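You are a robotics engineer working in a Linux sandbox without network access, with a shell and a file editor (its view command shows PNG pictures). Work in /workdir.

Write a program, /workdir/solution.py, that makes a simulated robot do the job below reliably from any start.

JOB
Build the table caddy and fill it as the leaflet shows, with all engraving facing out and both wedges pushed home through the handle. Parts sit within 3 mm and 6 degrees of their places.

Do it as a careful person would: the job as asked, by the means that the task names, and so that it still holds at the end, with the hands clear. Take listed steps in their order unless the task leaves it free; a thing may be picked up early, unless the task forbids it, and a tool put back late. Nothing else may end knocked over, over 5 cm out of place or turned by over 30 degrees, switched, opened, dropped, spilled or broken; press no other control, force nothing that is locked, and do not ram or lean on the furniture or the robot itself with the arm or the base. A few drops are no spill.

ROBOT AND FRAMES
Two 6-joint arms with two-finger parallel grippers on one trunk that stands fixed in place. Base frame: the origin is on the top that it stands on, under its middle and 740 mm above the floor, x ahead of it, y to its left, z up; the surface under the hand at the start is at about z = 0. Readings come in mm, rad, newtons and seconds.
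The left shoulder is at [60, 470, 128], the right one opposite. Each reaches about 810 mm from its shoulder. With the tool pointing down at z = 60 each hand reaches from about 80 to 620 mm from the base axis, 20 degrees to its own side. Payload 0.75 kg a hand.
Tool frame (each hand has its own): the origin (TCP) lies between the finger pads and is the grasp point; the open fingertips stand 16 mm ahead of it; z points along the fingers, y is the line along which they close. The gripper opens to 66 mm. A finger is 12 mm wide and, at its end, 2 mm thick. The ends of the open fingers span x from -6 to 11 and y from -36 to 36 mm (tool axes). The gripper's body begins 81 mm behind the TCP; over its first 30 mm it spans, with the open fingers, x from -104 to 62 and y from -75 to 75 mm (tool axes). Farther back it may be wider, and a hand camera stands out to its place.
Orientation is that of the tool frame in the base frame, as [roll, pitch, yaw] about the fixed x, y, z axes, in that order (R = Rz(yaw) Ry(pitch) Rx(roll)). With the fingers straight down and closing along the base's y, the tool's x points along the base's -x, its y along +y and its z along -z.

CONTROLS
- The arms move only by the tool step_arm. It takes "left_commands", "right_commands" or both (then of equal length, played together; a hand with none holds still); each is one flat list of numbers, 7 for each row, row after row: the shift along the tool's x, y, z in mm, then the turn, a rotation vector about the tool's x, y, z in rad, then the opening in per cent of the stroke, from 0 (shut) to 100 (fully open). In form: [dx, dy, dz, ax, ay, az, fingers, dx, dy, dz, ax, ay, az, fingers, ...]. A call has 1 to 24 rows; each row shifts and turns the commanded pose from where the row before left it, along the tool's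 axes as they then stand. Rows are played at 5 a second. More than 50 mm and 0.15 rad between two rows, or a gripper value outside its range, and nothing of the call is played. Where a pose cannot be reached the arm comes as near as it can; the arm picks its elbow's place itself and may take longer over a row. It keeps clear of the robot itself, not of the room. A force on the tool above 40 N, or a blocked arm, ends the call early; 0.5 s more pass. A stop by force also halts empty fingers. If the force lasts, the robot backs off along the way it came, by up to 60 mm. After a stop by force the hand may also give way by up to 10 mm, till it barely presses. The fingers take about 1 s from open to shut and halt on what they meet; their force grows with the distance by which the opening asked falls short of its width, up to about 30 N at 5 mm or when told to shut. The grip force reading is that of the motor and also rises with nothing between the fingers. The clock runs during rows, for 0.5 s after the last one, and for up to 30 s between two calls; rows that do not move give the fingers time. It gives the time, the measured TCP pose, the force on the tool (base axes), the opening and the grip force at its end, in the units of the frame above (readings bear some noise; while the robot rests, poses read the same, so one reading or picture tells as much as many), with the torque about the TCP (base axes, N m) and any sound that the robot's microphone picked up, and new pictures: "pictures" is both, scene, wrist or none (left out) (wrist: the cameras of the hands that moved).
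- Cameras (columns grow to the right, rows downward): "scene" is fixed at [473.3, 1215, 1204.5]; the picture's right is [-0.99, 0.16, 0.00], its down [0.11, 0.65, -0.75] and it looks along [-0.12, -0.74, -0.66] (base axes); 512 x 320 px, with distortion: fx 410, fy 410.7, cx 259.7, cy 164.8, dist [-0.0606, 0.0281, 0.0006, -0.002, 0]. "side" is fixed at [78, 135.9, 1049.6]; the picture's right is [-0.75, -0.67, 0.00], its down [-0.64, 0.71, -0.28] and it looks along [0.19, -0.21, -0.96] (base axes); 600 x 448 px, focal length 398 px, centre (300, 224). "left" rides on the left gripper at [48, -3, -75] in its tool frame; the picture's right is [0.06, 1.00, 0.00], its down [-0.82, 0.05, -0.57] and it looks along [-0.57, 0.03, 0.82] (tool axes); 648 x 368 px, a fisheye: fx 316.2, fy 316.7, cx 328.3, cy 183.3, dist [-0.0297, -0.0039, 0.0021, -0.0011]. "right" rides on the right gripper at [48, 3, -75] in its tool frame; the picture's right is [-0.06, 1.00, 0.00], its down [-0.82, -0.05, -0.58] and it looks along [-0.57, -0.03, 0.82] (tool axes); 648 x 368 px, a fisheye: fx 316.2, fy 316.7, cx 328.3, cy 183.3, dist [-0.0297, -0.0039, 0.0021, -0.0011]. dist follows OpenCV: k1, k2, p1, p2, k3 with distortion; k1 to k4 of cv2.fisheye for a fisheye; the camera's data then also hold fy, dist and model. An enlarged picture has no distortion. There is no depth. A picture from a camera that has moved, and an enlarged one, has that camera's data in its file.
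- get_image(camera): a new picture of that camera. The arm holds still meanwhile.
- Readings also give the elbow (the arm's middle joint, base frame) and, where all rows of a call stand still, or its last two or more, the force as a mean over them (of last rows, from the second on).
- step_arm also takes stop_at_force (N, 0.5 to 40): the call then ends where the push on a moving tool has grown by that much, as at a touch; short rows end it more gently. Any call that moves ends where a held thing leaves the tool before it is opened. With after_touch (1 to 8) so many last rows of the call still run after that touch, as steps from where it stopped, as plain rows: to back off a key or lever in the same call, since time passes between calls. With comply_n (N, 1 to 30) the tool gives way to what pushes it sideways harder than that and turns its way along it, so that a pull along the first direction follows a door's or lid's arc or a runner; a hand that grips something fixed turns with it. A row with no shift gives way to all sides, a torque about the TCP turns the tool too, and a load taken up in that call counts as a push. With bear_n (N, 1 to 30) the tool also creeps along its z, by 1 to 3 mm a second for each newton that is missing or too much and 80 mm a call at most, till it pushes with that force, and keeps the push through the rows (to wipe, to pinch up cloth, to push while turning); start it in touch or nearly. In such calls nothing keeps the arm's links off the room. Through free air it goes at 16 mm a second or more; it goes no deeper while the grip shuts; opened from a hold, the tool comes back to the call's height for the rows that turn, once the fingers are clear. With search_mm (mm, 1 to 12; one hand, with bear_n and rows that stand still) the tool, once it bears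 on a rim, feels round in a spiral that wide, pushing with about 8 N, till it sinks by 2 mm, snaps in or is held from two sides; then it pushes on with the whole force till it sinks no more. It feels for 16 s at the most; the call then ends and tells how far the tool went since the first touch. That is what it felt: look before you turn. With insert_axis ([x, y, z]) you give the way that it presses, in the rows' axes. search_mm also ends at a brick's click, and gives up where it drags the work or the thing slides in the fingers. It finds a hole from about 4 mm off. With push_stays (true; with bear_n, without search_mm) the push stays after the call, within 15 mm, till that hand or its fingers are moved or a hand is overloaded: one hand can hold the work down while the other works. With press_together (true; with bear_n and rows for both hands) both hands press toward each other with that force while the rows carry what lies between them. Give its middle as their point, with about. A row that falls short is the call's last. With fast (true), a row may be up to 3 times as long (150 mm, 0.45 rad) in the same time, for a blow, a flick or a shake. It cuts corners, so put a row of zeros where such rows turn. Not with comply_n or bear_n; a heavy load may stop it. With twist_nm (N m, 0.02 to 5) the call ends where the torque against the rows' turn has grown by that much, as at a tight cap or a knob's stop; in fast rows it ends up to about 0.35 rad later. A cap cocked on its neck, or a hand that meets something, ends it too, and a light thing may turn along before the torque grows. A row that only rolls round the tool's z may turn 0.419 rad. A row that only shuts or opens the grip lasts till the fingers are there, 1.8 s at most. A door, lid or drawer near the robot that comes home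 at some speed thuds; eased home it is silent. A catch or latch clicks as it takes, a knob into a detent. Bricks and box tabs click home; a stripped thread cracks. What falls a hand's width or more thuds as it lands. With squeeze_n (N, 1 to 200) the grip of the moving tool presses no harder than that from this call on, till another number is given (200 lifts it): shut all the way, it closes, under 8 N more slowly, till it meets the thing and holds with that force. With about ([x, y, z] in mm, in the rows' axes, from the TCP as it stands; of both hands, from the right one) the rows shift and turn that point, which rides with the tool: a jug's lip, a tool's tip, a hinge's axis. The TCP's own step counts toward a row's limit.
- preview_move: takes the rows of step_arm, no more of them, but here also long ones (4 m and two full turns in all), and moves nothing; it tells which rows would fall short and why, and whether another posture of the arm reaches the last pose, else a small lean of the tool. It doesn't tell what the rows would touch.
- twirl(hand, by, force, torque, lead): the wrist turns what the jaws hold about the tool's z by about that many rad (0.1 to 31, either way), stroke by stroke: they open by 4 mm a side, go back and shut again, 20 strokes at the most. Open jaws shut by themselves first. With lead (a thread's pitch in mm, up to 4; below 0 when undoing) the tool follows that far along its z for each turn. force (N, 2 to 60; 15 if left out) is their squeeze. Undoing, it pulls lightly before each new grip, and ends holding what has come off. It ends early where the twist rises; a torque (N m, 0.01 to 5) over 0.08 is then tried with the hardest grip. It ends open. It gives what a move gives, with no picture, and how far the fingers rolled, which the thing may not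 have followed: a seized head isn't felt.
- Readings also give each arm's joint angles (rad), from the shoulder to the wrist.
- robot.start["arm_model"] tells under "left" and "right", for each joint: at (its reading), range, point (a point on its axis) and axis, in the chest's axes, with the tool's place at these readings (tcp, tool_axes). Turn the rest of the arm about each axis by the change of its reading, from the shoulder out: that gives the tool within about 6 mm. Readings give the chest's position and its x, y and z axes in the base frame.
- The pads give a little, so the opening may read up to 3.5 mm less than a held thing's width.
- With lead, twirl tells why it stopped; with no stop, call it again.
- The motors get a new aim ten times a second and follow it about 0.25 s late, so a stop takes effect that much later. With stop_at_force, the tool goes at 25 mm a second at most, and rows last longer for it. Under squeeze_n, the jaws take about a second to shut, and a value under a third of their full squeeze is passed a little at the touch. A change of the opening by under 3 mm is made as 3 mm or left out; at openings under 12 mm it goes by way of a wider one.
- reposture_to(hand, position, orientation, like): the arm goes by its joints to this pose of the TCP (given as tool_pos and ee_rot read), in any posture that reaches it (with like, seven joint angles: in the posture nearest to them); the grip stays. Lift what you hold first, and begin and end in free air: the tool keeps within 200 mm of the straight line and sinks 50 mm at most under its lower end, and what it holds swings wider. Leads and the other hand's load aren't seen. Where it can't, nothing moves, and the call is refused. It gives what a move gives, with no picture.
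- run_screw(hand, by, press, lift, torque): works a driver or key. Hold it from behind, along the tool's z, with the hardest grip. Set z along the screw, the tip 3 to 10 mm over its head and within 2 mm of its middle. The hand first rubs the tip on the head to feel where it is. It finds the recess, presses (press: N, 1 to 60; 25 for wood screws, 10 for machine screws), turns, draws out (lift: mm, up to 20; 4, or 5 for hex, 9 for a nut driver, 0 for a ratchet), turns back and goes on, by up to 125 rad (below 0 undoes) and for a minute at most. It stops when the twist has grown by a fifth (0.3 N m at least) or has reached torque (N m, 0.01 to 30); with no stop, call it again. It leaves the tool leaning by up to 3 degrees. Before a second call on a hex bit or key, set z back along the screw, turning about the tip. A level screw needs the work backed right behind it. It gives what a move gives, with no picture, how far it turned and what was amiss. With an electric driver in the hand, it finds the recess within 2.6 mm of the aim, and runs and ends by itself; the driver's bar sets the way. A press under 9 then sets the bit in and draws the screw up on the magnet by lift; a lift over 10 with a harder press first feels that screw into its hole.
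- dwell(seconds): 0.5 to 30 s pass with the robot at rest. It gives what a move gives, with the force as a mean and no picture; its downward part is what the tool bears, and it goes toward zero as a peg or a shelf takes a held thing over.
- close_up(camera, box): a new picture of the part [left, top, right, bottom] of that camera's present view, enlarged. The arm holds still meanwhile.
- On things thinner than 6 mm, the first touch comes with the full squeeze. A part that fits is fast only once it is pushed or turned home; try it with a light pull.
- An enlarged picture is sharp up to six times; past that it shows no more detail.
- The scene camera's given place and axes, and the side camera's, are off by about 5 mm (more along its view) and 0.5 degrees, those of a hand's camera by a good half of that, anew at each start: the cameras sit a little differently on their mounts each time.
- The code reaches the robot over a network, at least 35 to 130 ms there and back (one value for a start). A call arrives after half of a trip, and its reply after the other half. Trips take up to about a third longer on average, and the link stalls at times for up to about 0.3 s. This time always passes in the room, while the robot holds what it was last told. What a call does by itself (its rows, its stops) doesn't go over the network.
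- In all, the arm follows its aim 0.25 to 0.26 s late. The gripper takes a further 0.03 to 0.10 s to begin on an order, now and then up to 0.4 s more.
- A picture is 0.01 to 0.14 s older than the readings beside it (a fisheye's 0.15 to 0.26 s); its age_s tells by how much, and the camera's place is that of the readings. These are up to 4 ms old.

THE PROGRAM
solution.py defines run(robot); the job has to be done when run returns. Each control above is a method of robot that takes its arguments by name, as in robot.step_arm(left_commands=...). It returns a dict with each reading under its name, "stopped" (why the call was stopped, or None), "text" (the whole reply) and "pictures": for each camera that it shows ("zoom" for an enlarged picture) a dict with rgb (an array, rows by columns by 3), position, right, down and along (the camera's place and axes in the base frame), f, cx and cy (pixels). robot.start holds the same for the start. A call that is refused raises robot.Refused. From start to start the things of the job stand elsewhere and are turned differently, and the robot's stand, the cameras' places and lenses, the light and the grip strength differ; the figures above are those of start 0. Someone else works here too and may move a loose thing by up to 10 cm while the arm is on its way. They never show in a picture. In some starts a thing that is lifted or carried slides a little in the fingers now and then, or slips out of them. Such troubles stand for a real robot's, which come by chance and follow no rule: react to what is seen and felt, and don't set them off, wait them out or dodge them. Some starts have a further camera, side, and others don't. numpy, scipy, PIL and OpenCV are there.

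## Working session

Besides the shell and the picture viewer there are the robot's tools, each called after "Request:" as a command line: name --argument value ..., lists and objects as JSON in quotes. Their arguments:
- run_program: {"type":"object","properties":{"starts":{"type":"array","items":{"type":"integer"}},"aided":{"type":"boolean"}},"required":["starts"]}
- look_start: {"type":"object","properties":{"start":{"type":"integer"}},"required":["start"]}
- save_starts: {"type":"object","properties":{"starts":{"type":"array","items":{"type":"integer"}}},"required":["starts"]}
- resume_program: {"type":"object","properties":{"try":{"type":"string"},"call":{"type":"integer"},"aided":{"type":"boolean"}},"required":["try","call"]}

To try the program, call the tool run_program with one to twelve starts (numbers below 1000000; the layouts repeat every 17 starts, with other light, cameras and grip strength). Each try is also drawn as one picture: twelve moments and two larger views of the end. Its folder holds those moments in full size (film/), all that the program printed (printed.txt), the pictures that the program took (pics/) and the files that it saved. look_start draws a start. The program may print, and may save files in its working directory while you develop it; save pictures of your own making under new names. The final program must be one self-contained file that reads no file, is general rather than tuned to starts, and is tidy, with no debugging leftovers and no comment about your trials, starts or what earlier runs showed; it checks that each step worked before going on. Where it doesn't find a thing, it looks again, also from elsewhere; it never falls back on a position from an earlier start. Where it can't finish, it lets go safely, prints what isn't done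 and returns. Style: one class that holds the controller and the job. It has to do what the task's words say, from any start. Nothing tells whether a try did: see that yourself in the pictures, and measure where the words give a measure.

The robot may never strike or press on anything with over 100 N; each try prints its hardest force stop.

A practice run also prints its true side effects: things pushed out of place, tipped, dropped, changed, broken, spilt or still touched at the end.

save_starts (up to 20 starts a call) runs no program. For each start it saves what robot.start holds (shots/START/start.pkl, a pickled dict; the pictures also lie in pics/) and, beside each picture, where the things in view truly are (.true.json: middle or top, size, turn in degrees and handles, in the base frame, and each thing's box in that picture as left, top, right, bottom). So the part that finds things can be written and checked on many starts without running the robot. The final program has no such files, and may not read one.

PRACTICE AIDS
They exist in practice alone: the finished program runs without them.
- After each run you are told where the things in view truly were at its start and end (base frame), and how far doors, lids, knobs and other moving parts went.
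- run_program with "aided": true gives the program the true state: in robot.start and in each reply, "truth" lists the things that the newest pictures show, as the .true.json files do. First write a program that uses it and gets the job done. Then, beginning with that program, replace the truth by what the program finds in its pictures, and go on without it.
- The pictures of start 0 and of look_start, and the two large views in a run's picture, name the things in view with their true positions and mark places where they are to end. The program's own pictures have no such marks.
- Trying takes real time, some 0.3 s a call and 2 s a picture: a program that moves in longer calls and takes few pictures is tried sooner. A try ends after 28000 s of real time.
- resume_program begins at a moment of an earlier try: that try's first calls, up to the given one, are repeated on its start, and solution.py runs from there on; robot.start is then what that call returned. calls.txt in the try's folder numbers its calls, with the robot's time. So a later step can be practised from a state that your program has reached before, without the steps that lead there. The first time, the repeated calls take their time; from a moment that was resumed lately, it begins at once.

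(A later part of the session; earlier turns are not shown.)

```bash
cd /workdir && cat src/f_handling.py
```

```text
    # ------------------------------------------------------------ handling

    def near(self, name):
        """A thing, and the flat parts around it whose edges help to place it."""
        middle = self.where(name)[:3, 3]
        return [name] + [other for other, thing in self.things.items() if thing.shape and thing.shape.flat
                         and np.linalg.norm(self.where(other)[:3, 3] - middle) < 200]

    def choose_grasp(self, hand, name, choices, here, goal, ignore=()):
        """The grasp, and the twin turn of the thing at its goal, that leave the most room at both ends.

        Either end may be None. Grasps like those that have just failed cost more. Gives the room less the cost,
        the grasp and the twin.
        """
        how, scene, known = HANDLING[name], self.obstacles(hand, [name, *ignore], False), {}

        def room(T, grasp, leaving):
            key = (leaving, grasp.brush, *T.round(1).ravel())
            if key not in known:
                rise = 25 + how.gates[0].level if leaving else 38
                opening = min(grasp.width + 10, grasp.opening) if leaving else grasp.opening
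                known[key] = 12
                ways = [(opening, shift(z=rise * share) @ T, grasp.brush) for share in (0, 1, 0.5)]
                ways.append((opening if leaving else STROKE, T @ shift(z=-grasp.clear - 25), min(grasp.brush, 2)))
                for width, way, brush in ways:
                    if known[key] > 2:
                        found = self.room_at(hand, way, empty_gripper(width), scene)
                        known[key] = min(known[key], found + brush + leaving * how.give)
                q = arm_joints(hand, shift(z=rise) @ T)
                known[key] -= 0.1 * q[5] ** 2 + 30 * max(0.6 - q[2], 0)
            return known[key]

        best = (-np.inf, None, None)
        for grasp in sorted(choices, key=lambda grasp: grasp.cost):
            if 12 - grasp.cost <= best[0]:
                break
            first = 12 if here is None else room(here @ grasp.pose, grasp, False)
            cost = grasp.cost + 2 * sum(here is not None and span(T, here @ grasp.pose) < 45 for T in self.snags)
            for twin in how.twins if first > 2 else ():
                last = 12 if goal is None else room(goal @ inv(twin) @ grasp.pose, grasp, True)
                score = 0.9 * min(first, last) + 0.1 * max(first, last) - cost if last > 2 else -np.inf
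                if score > best[0]:
                    best = (score, grasp, twin)
        return best

    def approach(self, hand, name, grasp):
        """Comes to a thing along the fingers, looking on the way."""
        self.grasp[hand], tolerance = grasp, min(0.15 * (grasp.opening - grasp.width), 1.5)

        def look():
            self.unsettle(name, 0.1)
            self.look(hand, self.near(name), self.outline(name), True)
            if name in self.missing:
                raise RuntimeError(f"the {name} isn't where it was")

        def hover():
            goal = self.where(name) @ grasp.pose
            return goal @ shift(z=-grasp.clear), -16 * goal[:3, 2], [(0, 0, TIP)]

        self.snags.append(self.where(name) @ grasp.pose)
        self.travel(hand, self.snags[-1] @ shift(z=-grasp.clear - 25), 3)
        look()
        self.grip(hand, grasp.opening)
        for _ in range(3):
            self.settle(hand, *hover(), tolerance)
            look()
            if self.miss(hand, *hover()) < 1.5 * tolerance:
                break
        self.slide(hand, self.where(name) @ grasp.pose @ shift(z=grasp.press), 8, 1)

    def close_on(self, hand, name, grasp):
        self.approach(hand, name, grasp)
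        self.grip(hand, 0, squeeze_n=grasp.squeeze)
        if not self.holds(hand):
            self.let_go(hand)
            raise RuntimeError(f"the fingers missed the {name}")
        self.snags.clear()

    def holds(self, hand):
        grasp = self.grasp[hand]
        return -4 < self.reply[hand + "_opening"] - grasp.width < 2.5 + span(grasp.pose, grasp.held) / 10

    def let_go(self, hand):
        """Opens the fingers and draws them back."""
        grasp = self.grasp[hand]
        self.grip(hand, np.clip(self.reply[hand + "_opening"] + 5, min(grasp.opening, grasp.width + 10), STROKE))
        self.adrift.add(hand)
        self.play(hand, [self.aim[hand] @ shift(z=-share * (grasp.clear + 28)) for share in np.arange(1, 7) / 6])
        self.open_wide(hand)

    def seize(self, hand, name, grasp, twin):
        """Shuts the fingers on a thing, which goes along with them from then on."""
        self.close_on(hand, name, grasp)
        self.source = self.where(name) @ twin
        off = gap(self.where(name) @ grasp.pose, self.where(hand)) * [1, 0, 1, 0, 1, 0]
        self.put(name, inv(grasp.held @ screw(off)) @ twin, np.zeros(6), hand)
        self.loosen(name, spread(0.3, 0.4, 0.3, 0.7, 0.3, 0.7), self.where(hand) @ shift(z=TIP - 5))
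        self.unsettle(name, 0.5)

    def pick(self, hand, name, grasp, twin):
        """Lifts a thing out of its rest."""
        self.park(OTHER[hand])
        self.seize(hand, name, grasp, twin)
        self.slide(hand, shift(z=38) @ self.where(hand), 8)

    def meeting(self, name, choices):
        """One of some grasps, and a pose in the air for a held thing at which the other hand can take it so."""
        giver = self.things[name].parent
        taker, found, flat = OTHER[giver], [], SHAPES[name].flat
        body, held, scene = self.body(giver), self.relative(giver, name), self.obstacles(giver, other_arm=False)
        turns = Rotation.from_quat(self.random.normal(size=(4000 if flat else 20000, 4))).as_matrix()
        turns = turns if flat else turns[turns[:, 2, 2] > 0.7]
        for R, grasp in zip(turns, itertools.cycle(choices)):
            T = pose(R, self.random.uniform((220, -120, 220), (400, 120, 340))) @ shift(*-SHAPES[name].middle)
            joints = [self.reach(hand, T @ tool) for hand, tool in (
                (giver, held), (taker, grasp.pose), (taker, grasp.pose @ shift(z=-grasp.clear - 35)))]
            if all(q is not None for q in joints):
                ease = min(np.min(joints - JOINT_LOW), np.min(JOINT_HIGH - joints), 0.5)
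                found.append((grasp.cost / 20 - ease, len(found), grasp, T, joints))
        for _, _, grasp, T, joints in sorted(found):
            arm = gather(links(giver, joints[0]))
            both_arms = Record(planes=np.vstack([scene.planes, arm.planes]), points=scene.points)
            if self.clearance(giver, joints[0], body, scene) > 35 and all(
                    self.clearance(taker, q, empty_gripper(STROKE), both_arms) > 35 for q in joints[1:]):
                return grasp, T
        raise RuntimeError(f"the hands can't pass the {name}")

    def hand_over(self, name, choices, goal=None):
        """Passes a held thing to the other hand, which takes it in one of some grasps."""
        giver = self.things[name].parent
        taker, (grasp, T) = OTHER[giver], self.meeting(name, passable(choices, [self.grasp[giver]]))
        twin = np.eye(4) if goal is None else self.choose_grasp(taker, name, [grasp], None, goal)[2]
        self.lift_clear(giver)
        self.travel(giver, self.tool_for(name, T), 3)
        self.unsettle(name)
        self.look(giver, [name], self.outline(name), True)
        way = T[:3, 3] - SHOULDER[taker] - 500 * Z
        along = T[:3, 2] * (T[:3, 2] @ way)
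        sight = unit(along if SHAPES[name].flat else way - along)
        if self.watch(taker, self.outline(name), heading(sight), min(np.arccos(-sight[2]) / DEG, 75), 240, 0, [name]):
            view = self.snap(taker, self.outline(name))
            self.match(view, [name], True)
            if SHAPES[name].flat and np.subtract(*self.both_ways(view, name)) < -0.05:
                raise RuntimeError(f"the {name} is held the wrong way round")
        self.seize(taker, name, grasp, twin)
        self.unsettle(name, 0.5)
        self.let_go(giver)
        self.park(giver)

    def ways_out(self, name):
        """Shifts along the table that leave a thing more room, without running it into others. The best are first."""
        planes, points, ways = gather(self.scene([name])).planes, self.outline(name) + 3 * Z, []
        points = points[self.random.choice(len(points), 120)]
        for bearing in range(0, 360, 5):
            moves = np.arange(0, 124, 4)[:, None] * turn("z", bearing)[:3, 0]
            rooms = distances(planes, (moves[:, None] + points).reshape(-1, 3)).reshape(len(moves), -1)
            ends, sunk = points.mean(0) + moves, np.mean(rooms < 0, axis=1)
            gains = (np.minimum(rooms.min(1), 40) + np.minimum(distances(planes, ends + 100 * Z), 110) / 2
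                     - 150 * np.cumsum(np.maximum(sunk - sunk[0], 0)) - np.linalg.norm(moves, axis=1) / 8
                     - np.abs(ends[:, :2] - np.clip(ends[:, :2], (130, -520), (520, 330))).sum(1))
            ways += [(gain, move) for gain, move in zip(gains[8::4], moves[8::4]) if gain > gains[0] - 15]
        return [move for _, move in sorted(ways, key=lambda way: -way[0])[:80]]

    def drag(self, name):
        """Presses the fingertips on a fallen thing, and draws it to where it has more room."""
        here, scenes = self.where(name), {hand: self.obstacles(hand, [name], False) for hand in HANDS}

        def free(hand, press, moves):
            return all(self.room_at(hand, shift(*move) @ here @ press.pose, empty_gripper(press.opening),
                                    scenes[hand]) > 2.5 for move in moves)

        ways = [(press, (here @ press.pose)[:3, 2]) for press in presses(SHAPES[name], here, self.random)]
        choices = [(hand, press) for press, way in ways for hand in HANDS
                   if way[2] < -0.5 and free(hand, press, np.outer([0, -35], way))]
        for move, (hand, press) in itertools.product(self.ways_out(name), choices[:60]):
            if free(hand, press, np.outer([1, 0.5, 0.75, 0.25], move)):
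                self.park(OTHER[hand])
                self.approach(hand, name, press)
                self.suppose(name, shift(*move) @ self.where(name))
                shares = np.maximum(np.linspace(-0.2, 1, 22), 0)
                self.play(hand, [shift(*move * share) @ self.aim[hand] for share in shares], 1, bear_n=4)
                self.let_go(hand)
                return True
        return False

    def make_room(self, name):
        """Clears the condiments that stand around a fallen thing, or else drags it. Failing that, doubts its place."""
        here = self.where(name)
        others = [other for other in self.in_the_way([(here, SHAPES[name].solids)], 60)
                  if other != name and self.where(other)[2, 2] > 0.9]
        for other in others:
            self.put_aside(other)
        if not (others or self.drag(name)):
            self.doubted = [apply(here, SHAPES[name].middle)]
            self.forget(name, here)

    def rescue(self, name, goal):
        """Takes a fallen thing as best it can, and passes it on till it is held as its goal asks."""
        how, here = HANDLING[name], self.where(name)

        def option(hand, choices, cost):
            pinches = [grasp for grasp in choices if grasp.width == THICK] * 8
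            skewed = [askew(grasp, self.random.uniform(-0.8, 0.8, 3) * [1, 0, 0.5]) for grasp in pinches]
            score, grasp, _ = self.choose_grasp(hand, name, [*choices, *skewed, *map(bolder, choices)], here, None)
            return score - cost, hand, grasp

        _, best, _ = self.choose_grasp(how.hand, name, how.grasps, None, goal)
        finals = [grasp for grasp in how.grasps if best and grasp.cost == best.cost
                  and self.choose_grasp(how.hand, name, [grasp], None, goal)[1]]
        helps = passable(how.rescues, finals)
        middles = [grasp for grasp in helps if not grasp.press]
        _, hand, grasp = max(option(OTHER[how.hand], helps, 0), option(how.hand, passable(how.rescues, middles), 3))
        if grasp:
            self.pick(hand, name, grasp, np.eye(4))
            if hand == how.hand:
                self.hand_over(name, middles)
            return self.hand_over(name, finals, goal)
        _, hand, grasp = max(option(hand, how.rescues, 0) for hand in HANDS)
        if grasp:
            self.pick(hand, name, grasp, np.eye(4))
        else:
            self.make_room(name)
        raise RuntimeError(f"the {name} has no room for a good grasp")

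    def tool_for(self, name, T):
        """The tool pose that puts a held thing at T."""
        return T @ inv(self.relative(name, self.things[name].parent))

    def seat(self, name):
        """Where a part belongs, going by the part that guides it in."""
        host = HANDLING[name].host
        return self.where(host) @ inv(ON_BASE[host]) @ ON_BASE[name]

    def offset(self, name, T):
        """How far a thing's feet lie from where they would with the thing at T."""
        return apply(self.where(name), HANDLING[name].feet) - apply(T, HANDLING[name].feet)

    def focus(self, name):
        return np.vstack([apply(self.where("base"), corners(-106, 106, -66, 66, 0, WALL)), self.outline(name)])

    def observe(self, hand, name, rough=False):
        """Looks at a part and the caddy together. Tells whether the picture shows both."""
        for loose in (name, "base"):
            self.unsettle(loose, 0.05)
        if self.things[name].parent == OTHER[hand]:
            self.look(OTHER[hand], self.near("base") + [name], self.focus(name), rough)
        seen = self.look(hand, self.near("base") + [name], self.focus(name), rough)
        return name in seen and len(seen) > 1

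    def inspect(self, hand, name):
        """Looks at a part and the caddy from the views that suit it."""
        seen = False
        for bearing, tilt in HANDLING[name].views:
            points = np.vstack([apply(T, HANDLING[name].feet) for T in (self.where(name), self.seat(name))])
            points = np.vstack([points + step for step in corners(-15, 15, -15, 15, 10, 25)])
            if self.watch(hand, points, bearing, tilt, 320, ignore=[name, "base"]):
                seen |= self.observe(hand, name, not seen)
        return seen

    def enter(self, name, seat, gate, side, aside, look):
        """Gets a held thing into an opening, with the corner on one side leading.

        A tab has next to no play along its slot. So the plate is tilted till one corner leads, that corner is
        dipped in, and the plate is slid to the slot's end, where it drops.
        """
        hand, how = self.things[name].parent, HANDLING[name]
        low = gate.corner * [side, 1, 1]
        lean = shift(-side * gate.inset) @ shift(*low) @ turn("z", -side * gate.tilt) @ shift(*-low)
        onward, up, across = (seat(0)[:3, :3] @ axis for axis in (side * X, how.back, Z))

        def advanced(T, depth):
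            if up[2] < 0.9:
                return shift(*-depth * up) @ T
            return self.dipped(hand, T, apply(self.relative(name, hand), low), depth)

        def hover():
            entry = self.tool_for(name, shift(*0.3 * aside) @ seat(gate.level - 1) @ lean)
            above = advanced(entry, -4)
            foot, points = (apply(self.relative(name, hand), p) for p in (low, how.feet))
            return above, 18 * unit(apply(above, foot) - apply(entry, foot)) + 7 * aside, points

        def lead(axis):
            return (apply(self.where(name), low) - apply(seat(gate.level), low)) @ axis

        def dip(depth):
            self.play(hand, [advanced(self.aim[hand], depth * share) for share in (0.4, 0.7, 1)], 1)

        for _ in range(3):
            self.settle(hand, *hover(), 0.65, 6)
            look()
            if self.miss(hand, *hover()) < 0.85:
                break
        for _ in range(3):
            if lead(up) + gate.depth > 0.6:
                dip(lead(up) + gate.depth)
        for _ in range(6):
            if gate.tilt and side and lead(up) > -gate.drop and lead(onward) < gate.play:
                step = 3 * onward - np.clip(0.7 * lead(across), -1.5, 1.5) * across
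                self.play(hand, [shift(*step * share) @ self.aim[hand] for share in (0.5, 1)])
        if lead(up) > -gate.drop:
            dip(5)
        look(True)
        return lead(up) < -np.clip(gate.depth + 0.4, 1.8, 3)

    def short_of(self, name, T):
        """How much further in a thing has to go to be at T."""
        return (self.offset(name, T) @ T[:3, :3] @ HANDLING[name].back).max()

    def within(self, name, T, short):
        """Tells whether a thing is on its way in to T, and has less than so far to go."""
        off = self.offset(name, T) @ T[:3, :3]
        return self.short_of(name, T) < short and np.abs(np.cross(off, HANDLING[name].back)).max() < 7

    def sink(self, name, seat, level, look):
        """Moves on a thing that has entered its opening, and tells whether it got to a level."""
        for push in (1, 3):
            free = self.ease(self.things[name].parent, self.tool_for(name, seat(level - push)))
            look(True)
            if not free or self.short_of(name, seat(level)) < (2.5 if level else 1.5):
                break
        return self.within(name, seat(level), 4.5)

    def lower(self, name, place, gates, aside, look, stray=0.0):
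        """Brings a held thing through its openings to its place, and tells whether it got there."""
        hand, back = self.things[name].parent, HANDLING[name].back

        def seat(level):
            return place() @ shift(*level * back)

        def passes(gate, side, end):
            off = shift(*np.cross(back, self.random.normal(size=3)) * stray)
            levels = [gate.level - 6] * (gate.level > end + 12) + [end]
            return (self.enter(name, lambda level: seat(level) @ off, gate, side, aside, look)
                    and all(self.sink(name, seat, level, look) for level in levels))

        inner = 1 if place()[:3, 0] @ (SHOULDER[hand] - place()[:3, 3]) > 0 else -1
        return all(any(passes(gate, inner * side, end) for side in gate.sides)
                   for gate, end in zip(gates, [below.level + 8 for below in gates[1:]] + [0]))

    def set_in(self, name, entered=False):
        """Puts a held part into the caddy. If it won't go, it is drawn out, seen afresh, and aimed a little off.

        A part that has entered already is set straight and moved on from there.
        """
        hand, how = self.things[name].parent, HANDLING[name]
        aside = self.seat(name)[:3, :3] @ how.aside

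        def look(touched=False):
            for loose in (name, "base") if touched else ():
                self.unsettle(loose, 0.35)
            self.observe(OTHER[hand], name, touched)

        def seat(level):
            return self.seat(name) @ shift(*level * how.back)

        def above():
            return self.tool_for(name, shift(*15 * aside * (how.gates[0].level < WALL)) @ seat(how.gates[0].level + 25))

        if not entered:
            self.travel(hand, above())
        for stray in (None,) * entered + (0, 0.4, 0.8):
            if not self.inspect(OTHER[hand], name):
                raise RuntimeError(f"the {name} isn't seen over the caddy")
            if (all(self.sink(name, seat, level, look) for level in (self.short_of(name, seat(0)), 0)) if stray is None
                    else self.lower(name, lambda: self.seat(name), how.gates, aside, look, stray)):
                return self.leave(name, "base")
            self.slide(hand, above(), 6)
            self.unsettle(name, 0.5)
            self.unsettle("base", 0.5)
        raise RuntimeError(f"the {name} doesn't go in")

    def leave(self, name, parent):
        """Lets go of a thing where it now rests."""
        hand = self.things[name].parent
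        self.put(name, self.relative(name, parent), np.zeros(6), parent)
        self.unsettle(name)
        self.let_go(hand)

    def set_down(self, name, T, parent=None):
        """Stands a held thing on the table or in a rack, at a pose in that frame."""
        hand = self.things[name].parent

        def place():
            return self.where(parent) @ T if parent else T

        for stray in (0, 1.5, 2.5):
            self.travel(hand, self.tool_for(name, shift(z=40) @ place()))
            self.unsettle(name, 0.5)
            self.look(hand, self.near(name), self.outline(name), True)
            if self.lower(name, place, [gate(16, sides=(0, 0))], np.zeros(3), lambda *_: None, stray):
                doubt = spread(2, 0.5, 0.6, 1.5, 0.3, 0.3) if parent else spread(2, 2, 0.3, 0.1, 0.1, 0)
                self.put(name, T, doubt, parent)
                return self.let_go(hand)
            self.slide(hand, shift(z=25) @ self.where(hand), 6)
        raise RuntimeError(f"the {name} can't be set down")
```

```bash
cd /workdir && cat src/h_job.py src/z_run.py
```

```text
    # ------------------------------------------------------------ the job

    def loose_condiments(self):
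        return [name for name in CONDIMENTS if self.things[name].parent is None]

    def in_the_way(self, parts, margin):
        """The loose condiments that stand near some (pose, solids) pairs."""
        planes = np.vstack([placed(*part) for part in parts])
        return [name for name in self.loose_condiments() if distances(planes, self.outline(name)).min() < margin]

    def free_spots(self, name):
        """Places on the table to stand a condiment, away from the work, the roomiest first."""
        spots = lattice(range(160, 560, 20), range(-560, -200, 20), [6])
        far = np.linalg.norm((spots - SHOULDER[HANDLING[name].hand])[:, :2], axis=1)
        room = np.minimum(distances(gather(self.scene([name])).planes, spots), 100)
        for T in (SITE, self.where("base")):
            room = np.minimum(room, np.linalg.norm(spots - T[:3, 3], axis=1) - 190)
        room -= np.abs(far - 380) / 12
        return [shift(*spot[:2]) for spot in spots[np.argsort(-room)[:40:8]]]

    def fetch(self, name, goals, depth=0):
        """Takes a thing in a grasp that suits one of some goals, after making room for that. Gives the goal, if any."""
        how = HANDLING[name]
        for goal in goals:
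            task = how.hand, name, how.grasps, self.where(name), goal
            score, grasp, twin = self.choose_grasp(*task)
            others = [other for other in self.loose_condiments() if other != name]
            if score < 5 and others and depth < 2:
                best, ideal, _ = self.choose_grasp(*task, others)
                if ideal and (best > max(score + 2, 0) or not grasp):
                    T = self.where(name) @ ideal.pose
                    ways = [T, shift(z=38) @ T, T @ shift(z=-ideal.clear - 25)]
                    for other in self.in_the_way([part for way in ways for part in gripper(way, STROKE)], 10):
                        if other != name:
                            self.put_aside(other, depth + 1)
                    score, grasp, twin = self.choose_grasp(*task)
            if grasp:
                self.pick(how.hand, name, grasp, twin)
                return goal
        return None

    def persist(self, name, step):
        """Finds a thing and does a step with it until that has worked, and clears up after each mishap."""
        trouble = None
        while self.tries[name] < 12:
            self.tries[name] += 1
            try:
                if trouble:
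                    self.recover()
                    if name in self.missing:
                        self.forget(name, self.where(name))
                self.locate(name)
                if step():
                    return
            except self.troubles as error:
                trouble = error
        raise RuntimeError(trouble or f"the {name} isn't in its place")

    def put_aside(self, name, depth=0):
        """Stands a condiment where it is out of the way."""
        def step():
            spots = self.free_spots(name)
            spot = self.fetch(name, spots, depth)
            if spot is None:
                self.rescue(name, spots[0])
            self.set_down(name, spots[0] if spot is None else spot)
            return self.check(name, 0)

        self.persist(name, step)

    def rack_plaque(self):
        """Stands the plaque in a slot that has come free, since it is in the way of the hand with the wedges."""
        def step():
            if self.fetch("plaque", [self.where("racks") @ SPARE_SLOT]) is None:
                self.rescue("plaque", self.where("racks") @ SPARE_SLOT)
            self.lift_clear("left")
            self.travel("left", self.tool_for("plaque", shift(z=60) @ self.seat("plaque") @ shift(y=WALL)))
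            self.inspect("right", "plaque")
            self.set_down("plaque", SPARE_SLOT, "racks")
            return True

        self.persist("plaque", step)

    def lose(self, name):
        """Takes a thing that has left the fingers to be in a rest that it was close over, or else to have fallen."""
        way = HANDLING[name].gates[0].level / 2 * HANDLING[name].back
        if span(self.relative(name, "base"), ON_BASE[name] @ shift(*way)) < np.linalg.norm(way) + 40:
            self.put(name, ON_BASE[name] @ shift(*way / 2), spread(*np.abs(way) * 0.7 + 1, 2, 2, 2), "base")
        elif span(self.where(name), shift(z=20) @ self.source) < 40:
            self.suppose(name, self.source)
        else:
            self.forget(name, self.where(name))

    def recover(self):
        """Frees both hands. What is still held goes back to a rest, and what has fallen has to be found again."""
        for hand in HANDS:
            for name in self.carried(hand):
                if not self.holds(hand):
                    self.lose(name)
        for hand in HANDS:
            if self.opening[hand] == 0 and not self.carried(hand):
                self.realign(hand)
                self.let_go(hand)
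            elif self.room(hand) < MARGIN / 2:
                self.realign(hand)
                self.slide(hand, self.where(hand) @ shift(z=-30), 6)
        for name in self.carried("left") + self.carried("right"):
            self.put_back(name)

    def put_back(self, name):
        """Stands a held thing on the table or in its rack, or else lays it down where there is room."""
        hand = self.things[name].parent
        self.park(OTHER[hand])
        self.lift_clear(hand)
        body, scene = self.body(hand), self.obstacles(hand)
        if name in CONDIMENTS:
            spots = [spot @ spin for spot in self.free_spots(name) for spin in HANDLING[name].twins]
            rooms = [min(self.room_at(hand, self.tool_for(name, shift(z=20) @ T), body, scene), 15) for T in spots]
            if max(rooms) > 10:
                return self.set_down(name, spots[np.argmax(rooms)])
        if name in IN_RACK and any(self.grasp[hand] is grasp for grasp in HANDLING[name].grasps):
            return self.set_down(name, SPARE_SLOT if name == "plaque" else IN_RACK[name], "racks")
        spots = lattice(range(150, 520, 40), range(-450, 250, 40), [body.points[:, 2].max() + 40])
        above = max((shift(*spot) @ turn("z", self.random.uniform(-180, 180)) @ DOWN for spot in spots),
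                    key=lambda T: self.room_at(hand, shift(z=-15) @ T, body, scene) - abs(T[1, 3]) / 100)
        self.travel(hand, above)
        self.ease(hand, shift(z=-42) @ above)
        self.forget(name, self.where(name))
        self.let_go(hand)

    def base_way(self):
        """Poses along which the base can slide and turn to its site, one way round or the other."""
        start, planes = self.where("base"), gather(self.scene(["base", *CONDIMENTS])).planes
        angle = (heading(SITE[:3, 0]) - heading(start[:3, 0]) + 90) % 180 - 90
        shares, ways = np.linspace(0, 1, 13), []
        for k in range(150):
            bulge, pace = self.random.normal(size=3) * [k / 3, k / 3, 0], np.exp(self.random.normal() * k / 150)
            total = angle - np.copysign(180, angle) * (k % 2) * (abs(angle) > 70)
            way = [shift(*s * (SITE - start)[:3, 3] + 4 * s * (1 - s) * bulge) @ start @ turn("z", total * s ** pace)
                   for s in shares]
            rubs = [max(12 - distances(planes, apply(T, BASE.points[::3])).min(), 0) for T in way]
            ways.append((sum(rubs) + k / 30, k, way))
        return min(ways)[2]

    def slide_base(self):
        """Slides the base to where both arms reach all of it, and tells whether it is there."""
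        if abs(gap(self.where("base"), SITE)[5]) > np.pi / 2:
            self.put("base", self.where("base") @ turn("z", 180), spread(0.5, 0.5, 0.3, 0.1, 0.1, 0.2))
        way, hand = self.base_way(), HANDLING["base"].hand
        scene = self.obstacles(hand, ["base", *CONDIMENTS], False)
        rooms = [min(self.room_at(hand, T @ grasp.pose @ shift(z=-back), empty_gripper(grasp.opening), scene)
                     for T in way for back in (8, 34)) for grasp in BASE_GRASPS]
        grasp = BASE_GRASPS[np.argmax(rooms)]
        swept = [part for T in way for part in [(T, BASE.solids), *gripper(T @ grasp.pose, STROKE)]]
        for name in self.in_the_way(swept + [(SITE, [WORK_SPACE])], 20):
            self.put_aside(name)
        if span(self.where("base"), SITE) < 18:
            return True
        if max(rooms) < 0:
            raise RuntimeError("no room to slide the base")
        self.park(OTHER[hand])
        self.close_on(hand, "base", grasp)
        hold = self.relative(hand, "base")
        self.slide(hand, shift(z=4) @ self.where(hand), 4)
        self.play(hand, [arm_frames(hand, self.trimmed(hand, shift(z=4) @ T @ hold))[-1] for T in way[1:]], 2)
        self.play(hand, [blend(self.aim[hand], shift(z=3) @ self.read[hand], 0.7)], 1)
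        T = self.where(hand) @ inv(hold)
        self.suppose("base", shift(*T[:2, 3], SITE[2, 3]) @ turn("z", heading(T[:3, 0])))
        self.let_go(hand)
        return False

    def at_home(self, name, limit):
        """Looks at a part that has been let go, and tells whether it sits in its place, at most a limit short."""
        how = HANDLING[name]
        if name in WEDGES:
            seen = self.check(name, 30) or self.check(name, 55)
        else:
            seen = self.inspect(OTHER[how.hand], name)
        error = inv(ON_BASE[name]) @ self.relative(name, "base")
        feet, up = apply(error, how.feet) - how.feet, Z if name in (*CONDIMENTS, "deck") else Y
        return (seen and (feet @ how.back).max() < limit and np.abs(feet).max() < 4.5
                and up @ error[:3, :3] @ up > np.cos(8 * DEG))

    def install(self, name):
        """Brings a part to its place in the caddy, unless it is there."""
        how = HANDLING[name]

        def step():
            limit = 4 if name in CONDIMENTS else min(1 + self.tries[name] / 5, 2.2)
            if name in WEDGES and self.things[name].parent is None and self.within(name, self.seat(name), 23):
                self.put(name, self.relative(name, "base"), spread(0.5, 0.5, 0.5, 1, 0.3, 1), "base")
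            entered = self.things[name].parent == "base" and span(self.relative(name, "base"), ON_BASE[name]) < 140
            if entered and self.at_home(name, limit):
                return True
            self.locate("base")
            _, grasp, twin = self.choose_grasp(how.hand, name, how.grasps if entered else [], self.where(name), None)
            if grasp:
                self.park(OTHER[how.hand])
                self.seize(how.hand, name, grasp, twin)
            elif self.fetch(name, [self.seat(name)]) is None:
                if name in CONDIMENTS:
                    self.put_aside(name)
                    return False
                self.rescue(name, self.seat(name))
            self.set_in(name, bool(grasp))
            return self.at_home(name, limit)

        self.persist(name, step)

    def do_job(self):
        """Builds and fills the caddy in the leaflet's order."""
        left = list(ORDER)
        try:
            self.survey()
            self.persist("base", self.slide_base)
            while left:
                if left[0] == WEDGES[0]:
                    self.rack_plaque()
                if left[0] in (CONDIMENTS[0], "plaque"):  # A wedge can work loose.
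                    for name in WEDGES:
                        self.install(name)
                self.install(left[0])
                del left[0]
                if not left and self.tries["plaque"] < 7 and not all(self.at_home(name, 2.5) for name in WEDGES):
                    left = [*WEDGES, "plaque"]
        except self.troubles as trouble:
            print(f"Stopped, since {trouble}. Not in place: {', '.join(left)}.")
        for step in (self.recover, lambda: self.park("left"), lambda: self.park("right")):
            try:
                step()
            except self.troubles as trouble:
                print(f"The hands aren't clear, since {trouble}.")

def run(robot):
    CaddyJob(robot).do_job()
```

```bash
cd /workdir && cat src/g_finding.py
```

```text
    # ------------------------------------------------------------ finding

    def visit(self, points, tilt, distance, swing=0.0, roll=0.0, ignore=(), hand=None):
        """Brings a camera to view some points from its shoulder's side, or swung from there. Gives its hand."""
        middle = points.mean(0)
        hand = hand or HANDS[int(middle[1] < 60)]
        self.park(OTHER[hand])
        outward, ahead = ((p - SHOULDER[hand]) * [1, 1, 0] for p in (middle, PARKED[hand][:3, 3]))
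        far, short = np.linalg.norm(outward), distance * np.sin(tilt * DEG)
        needed = np.arccos(np.clip((far ** 2 + short ** 2 - 230 ** 2) / (2 * far * short), -1, 1)) / DEG
        bearing = heading(outward) + swing + np.copysign(needed, np.cross(ahead, outward)[2]) * (swing == 0)
        return hand if self.watch(hand, points, bearing, tilt, distance, roll, ignore) else None

    def scan(self, place, hand=None, swing=0.0):
        """Takes a picture of the table around a place, to search in."""
        hand = self.visit(np.array([[*place, 0.0]]), 20 + abs(swing) / 3, 350, swing, 0, list(self.things), hand)
        if hand:
            view, own = self.snap(hand), self.arm(hand)
            shown = self.visible_edges(view, self.match(view, ["base", "deck", *IN_RACK], True), self.state)
            known = np.vstack([np.zeros(3), *(apply(self.where(name), edges[0]) for name, edges in shown.items())])
            arms = gather(own[:2] + own[3:] + self.arm(OTHER[hand])).planes
            self.scans.append(make_scan(view, self.where(hand + " camera"), arms, known))

    def scan_more(self, last):
        """Scans where a thing was last, from a new side, or else where the table has been seen least."""
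        if last is not None:
            place = last[:2] + self.random.normal(size=2) * 6 * len(self.scans)
            return self.scan(place, HANDS[self.random.integers(2)], self.random.uniform(-50, 50))
        seen = np.vstack([np.zeros(3), *(scan.ends[scan.free] for scan in self.scans)])
        counts, xs, ys = np.histogram2d(seen[:, 0], seen[:, 1], (range(110, 660, 60), range(-640, 330, 60)))
        x, y = np.unravel_index(np.argmin((counts + 1) * self.random.uniform(1, 3, counts.shape)), counts.shape)
        self.scan((xs[x] + 30, ys[y] + 30))

    def by_outline(self, name, shape):
        """A way to score poses of a plate by the edges in the last scans."""
        screens = gather(self.scene([name])).planes
        sights = [(scan, edge_distances(scan.sectors), free_depths(scan, screens)) for scan in self.scans[-8:]]

        def score(R, middles, step):
            gains = sum(outline_gains(shape, R, middles, *sight, 2 + step) for sight in sights) / len(sights)
            return 2 * gains.min(1) + gains.max(1)

        return score

    def by_colour(self, name, unlike=()):
        """A way to score poses of a thing by its colour. It isn't seen against known things, but for unlike ones."""
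        shape, own = SHAPES[name], [name, *self.carried(name)]
        screens, masks = (gather(self.scene(ignore)).planes for ignore in (own, [*own, *unlike]))
        sights = [[(scan, evidence(scan, colour, masks), free_depths(scan, screens)) for scan in self.scans]
                  for colour in [COLOURS.get(name, WOOD)] + [COLOURS["salt"]] * (name == "pepper")]

        def score(R, middles, _):
            origins = middles - R @ shape.middle
            body = likeness(shape, R, origins, sights[0])
            if name == "pepper":  # Its bright cap tells it from shadows.
                return body * (0.35 + likeness(SHAKER_CAP, R, origins, sights[1]))
            return body

        return score

    def refine(self, shape, score, R, middles, freedom, wrong=()):
        """Improves on guesses at a thing's turn and middle, but for wrong places. Gives the best score and pose."""
        for step in (12, 9, 7, 5, 4, 3, 2, 1.5, 1, 0.5):
            scores = score(R, middles, step)
            for place in wrong:
                scores[np.linalg.norm(middles - place, axis=1) < (15 if shape.flat else 30)] = -1
            best = np.argsort(-scores)[:int(20 * step)]
            moves = self.random.normal(size=(20 * len(best), 6)) * step * freedom
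            moves *= self.random.uniform(size=(len(moves), 1)) * (np.arange(len(moves)) >= len(best))[:, None]
            R = np.tile(R[best], (20, 1, 1)) @ Rotation.from_rotvec(moves[:, 3:]).as_matrix()
            middles = np.tile(middles[best], (20, 1)) + moves[:, :3]
        return scores.max(), pose(R[0], middles[0]) @ shift(*-shape.middle)

    def search_fallen(self, name, last, wrong):
        """Searches for a thing around its last pose, however it may lie, lean or be caught upright."""
        shape, count, noise, uniform = SHAPES[name], 27000, self.random.standard_t, self.random.uniform
        if shape.flat:
            score, headings = self.by_outline(name, shape), heading(last[:3, 0]) + 20 * noise(1.5, count)
            tilts = np.clip(uniform(-40, 220, count), 0, 180)
        else:
            score, headings = self.by_colour(name, ["racks", "base", "deck", *IN_RACK]), uniform(0, 360, count)
            tilts = np.clip(uniform(-30, 150, count), 0, 90)
        angles = np.c_[headings, noise(1, count) * self.random.choice([2, 2, 20], count), tilts + 3 * noise(3, count)]
        R, origin = Rotation.from_euler("ZYX", angles, True).as_matrix(), apply(last, shape.middle) * [1, 1, 0]
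        moves, caught = np.clip(45 * noise(4, (count, 3)), -240, 240), slice(count // 3)
        R[caught] = last[:3, :3] @ Rotation.from_rotvec(noise(2, (count // 3, 3)) * [0.05, 0.04, 0.12]).as_matrix()
        moves[caught] = moves[caught] * [0.4, 0.25, 0.25] @ last[:3, :3].T
        middles, planes = origin + moves * [1, 1, 0], gather(TABLE + self.scene([name])).planes
        probes = np.vstack([shape.points[::4], shape.covered]) - shape.middle
        middles[:, 2] = shape.thick / 2 * np.abs(R[:, 2, 2]) + rest_heights(
            planes, probes @ R.transpose(0, 2, 1) + middles[:, None])
        middles[caught, 2] -= np.maximum(uniform(-60, 60, count // 3), 0)

        def plausible(R, middles, step):
            scores = score(R, middles, step)
            if shape.flat:
                scores += 0.2 - np.linalg.norm(middles - origin, axis=1) / 1500
                ranks = np.argsort(-scores)
                scores[ranks[500:]] = -1
                for k in ranks[:500]:
                    depth = -distances(planes, middles[k] + probes[::2] @ R[k].T).min()
                    scores[k] -= max(depth - 3 - step / 2, 0) / 6
            return scores

        best, T = self.refine(shape, plausible, R, middles, spread(1, 1, 0.7, 1.2, 0.6, 0.6), wrong)
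        return best, T @ FLIP[0] if name == "deck" and T[2, 2] < 0 else T

    def search(self, name, wrong):
        """Searches for a thing that rests on the table, but for wrong places. Gives the best score and pose."""
        shape, screens = SHAPES[name], gather(self.scene([name, *self.carried(name)])).planes
        swing, count = np.pi if name in HANDLING else 0.4, 20000 if name in CONDIMENTS else 6000
        score, results = self.by_colour(name), []
        for stance in stances(name):
            places = self.random.uniform((20, -720, -swing), (700, 420, swing), (count, 3))
            for step in (20, 12, 8, 5, 3, 2, 1):
                R = Rotation.from_rotvec(places[:, 2:] * Z).as_matrix()
                scores = score(R @ stance[:3, :3], R @ apply(stance, shape.middle) + places * [1, 1, 0], step)
                if shape.profile:
                    scores *= (distances(screens, places * [1, 1, 0] + 22 * Z) > 2) * (0.75 + stance[2, 2] / 4)
                for place in wrong:
                    scores[np.linalg.norm(places[:, :2] - place[:2], axis=1) < 30] = 0
                elite = places[np.argsort(-scores)[:5 * step]]
                places = np.vstack([elite, np.repeat(elite, 30, 0)])
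                places[len(elite):] += self.random.normal(size=(30 * len(elite), 3)) * step * [1, 1, 0.01]
            results.append((scores.max(), shift(*elite[0, :2]) @ turn("z", elite[0, 2] / DEG) @ stance))
        return max(results, key=lambda result: result[0])

    def suppose(self, name, T):
        """Takes a thing to rest at about the pose that a search gave."""
        self.put(name, T, np.zeros(6))
        doubt = spread(8, 8, 4, 6, 6, 5) if name in self.unsteady else spread(8, 8, 0.3, 0.1, 0.1, 3)
        share = np.repeat([0.4, 1.4 if name in WEDGES else 0.4], 3) if name in IN_RACK else 1
        self.loosen(name, share * doubt, shift(*apply(T, SHAPES[name].middle)))

    def forget(self, name, last=np.eye(4)):
        """Takes a thing out of the scene until it is found. It is kept far below its last pose."""
        self.put(name, pose(last[:3, :3], (*last[:2, 3], -5000)), np.zeros(6))

    def study(self, name, swing, hand=None):
        """A close picture of a thing: from above if it lies, and from aslant if it stands."""
        names, lying = [name, *self.carried(name)], SHAPES[name].flat == (abs(self.where(name)[2, 2]) > 0.5)
        points = self.outline(*names)
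        hand = self.visit(points, 18 if lying else 42, 285, swing, ignore=names, hand=hand)
        return hand and self.snap(hand, np.vstack([points + step for step in corners(-15, 15, -15, 15, 0, 0)]))

    def both_ways(self, view, name):
        """The shares of a thing's outline that a picture shows, the way round that its model is and the other."""
        thing, state, cov, T, shares = self.things[name], self.state.copy(), self.cov.copy(), self.where(name), []
        for guess in (T, half_turned(thing.shape, T)):
            self.suppose(name, guess)
            fit = self.fit(view, [name, *self.carried(name)], True)
            shares.append(fit.found / max(sum(fit.count.values()), len(self.outline(name)) / 4, 75))
        self.things[name], self.state, self.cov = thing, state, cov
        return shares

    def orient(self, view, name):
        """Turns a loose thing's model half round once the pictures favour that. Gives the share that this one shows."""
        shares = self.both_ways(view, name)
        self.things[name].lead += shares[0] - shares[1]
        if self.things[name].lead <= 0:
            self.suppose(name, half_turned(SHAPES[name], self.where(name)))
        return max(shares)

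    def confirm(self, name, T, hand=None):
        """Looks closely at where a search has a thing. Tells whether it is there, either way round."""
        self.suppose(name, half_turned(BASE, T) if name == "base" and T[0, 0] > 0 else T)
        view = self.study(name, 0, hand)
        return bool(view and self.orient(view, name) > 0.6 and self.match(view, [name, *self.carried(name)], True))

    def confirm_fallen(self, name, T):
        """Looks from three sides at where a search has a thing that may lie anyhow."""
        self.suppose(name, T)
        return (SHAPES[name].flat or self.confirm(name, T)) and sum(self.check(name, s) for s in (35, 0, -35)) > 1

    def find(self, name, confirm, last=None):
        """Searches for a thing and makes sure of it. As long as it isn't found, more of the table is scanned."""
        shape, fallen = SHAPES[name], last is not None and name in self.unsteady
        wrong, self.doubted = self.doubted, []
        for _ in range(12):
            results = [self.search_fallen(name, last, wrong)] if fallen else []
            if not (fallen and shape.flat):
                results = [(0.7 * score, T) for score, T in results] + [self.search(name, wrong)]
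            score, T = max(results, key=lambda result: result[0])
            if score > 0.1:
                if confirm(name, T):
                    return
                wrong = wrong[-4:] + [apply(T, shape.middle)]
            self.forget(name, T if last is None else last)
            for near in (last is not None, fallen and shape.flat):
                self.scan_more(apply(last, shape.middle) if near else None)
        raise RuntimeError(f"the {name} isn't found")

    def face(self, view, name):
        """Turns a plate's model round if the side in view shows that the engraving is on the other."""
        half, bottom, top = ENGRAVED[name]
        T = inv(self.where(view.hand + " camera")) @ self.where(name)
        front = inv(T)[2, 3] > 0
        grid = np.stack(np.meshgrid(np.arange(-half, half, 0.5), np.arange(bottom, top, 0.5),
                                    THICK * (front - 0.5)), -1)[:, :, 0]
        patch = sample(view.rgb, project(view, apply(T, grid))).mean(2).astype(np.uint8)
        ink = np.mean(patch < 0.8 * cv2.dilate(cv2.medianBlur(patch, 5), np.ones((13, 13))))
        if (ink > 0.17) != front and abs(unit(T[:3, 3]) @ T[:3, 2]) > 0.3:
            self.things[name].pose = self.things[name].pose @ screw(self.state[self.slots[name]]) @ FLIP[0]
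            self.reserve(name, spread(0.5, 0.5, 0.5, 1, 0.3, 0.3))
        return ink

    def check(self, name, swing):
        """Looks again at a thing where it should be, and tells whether it is there."""
        self.unsettle(name)
        names, view = {name, *self.carried(name)}, self.study(name, swing, HANDLING[name].hand)
        view = view or self.study(name, swing, OTHER[HANDLING[name].hand])
        if view and name in self.unsteady and self.things[name].parent is None:
            self.orient(view, name)
        shares = self.match(view, self.near(name), True) if view else {}
        if sum(shares.get(part, 0) > 0.68 for part in names) <= len(self.missing & names):
            return False
        if name in ENGRAVED:
            self.face(view, name)
        return True

    def locate(self, name):
        """Makes sure where a thing is: where it was last, or else wherever a new search finds it."""
        last, swings = self.where(name), (30, 55) if name in IN_RACK else (0, 40)
        if last[2, 3] < -100 or not any(self.check(name, swing) for swing in swings):
            self.scans, self.unsteady = [], self.unsteady | {name} - {"base"}
            self.forget(name, last)
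            for hand, swing in itertools.product(HANDS, (-35, 35)):
                self.scan(apply(last, SHAPES[name].middle)[:2], hand, swing)
            self.find(name, self.confirm if name == "base" else self.confirm_fallen, last)

    def confirm_racks(self, name, T):
        """Looks for the plates in the main rack."""
        self.suppose(name, T)
        for part, slot in IN_RACK.items():
            self.put(part, slot, spread(1.5, 0.3, 0.6, 1.5, 0.3, 0.2), name)
        plates, seen = list(IN_RACK)[:5], set()
        for swing in (-25, 30):
            if self.visit(self.outline(*plates), 35, 330, swing, ignore=[name, *plates], hand="left"):
                seen.update(self.look("left", plates, self.outline(*plates), True))
        return len(seen) > 3

    def confirm_leaflet(self, name, T):
        """Settles the leaflet's place by the edges of its front."""
        front = T @ ON_LEAFLET
        middles = front[:3, 3] + self.random.normal(size=(1000, 3)) * [10, 50, 0]
        _, front = self.refine(SHEET, self.by_outline(name, SHEET), np.tile(front[:3, :3], (1000, 1, 1)), middles,
                               spread(1, 1, 0, 0, 0.3, 0.1))
        T = front @ inv(ON_LEAFLET)
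        self.put(name, shift(*T[:2, 3]) @ turn("z", heading(T[:3, 0])), np.zeros(6))
        return True

    def calibrate(self, hand):
        """Looks at the base from several sides, which shows how the arm's joints differ from their readings."""
        self.scans, seen = [], 0
        for tilt, distance, swing, roll in [(15, 300, 0, 0), (25, 280, 0, 70), (25, 280, 0, -70), (48, 320, 20, 0)]:
            if "base" in self.things:
                points = self.outline("base")
                seen += bool(self.visit(points, tilt, distance, swing, roll, ["base"], hand)
                             and self.look(hand, ["base"], points, True))
            if not seen:
                for place in SCANS["base"]:
                    self.scan(place, hand)
                self.find("base", lambda name, T: self.confirm(name, T, hand))
                seen = 1

    def survey(self):
        """Finds everything on the table, while the hands keep out of what hasn't been seen."""
        for hand in HANDS:
            self.park(hand)
        for hand in HANDS[::-1]:
            self.calibrate(hand)
        self.scans = []
        for place in SCANS["left"]:
            self.scan(place, "left")
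        self.find("racks", self.confirm_racks)
        self.put("walls", np.eye(4), np.zeros(6), "racks")
        del self.unexplored["side"]
        for place in SCANS["right"]:
            self.scan(place, "right")
        self.find("leaflet", self.confirm_leaflet)
        del self.unexplored["back"]
        for name in ("deck", *CONDIMENTS[::-1]):
            self.find(name, self.confirm)
        del self.unexplored["table"]
```

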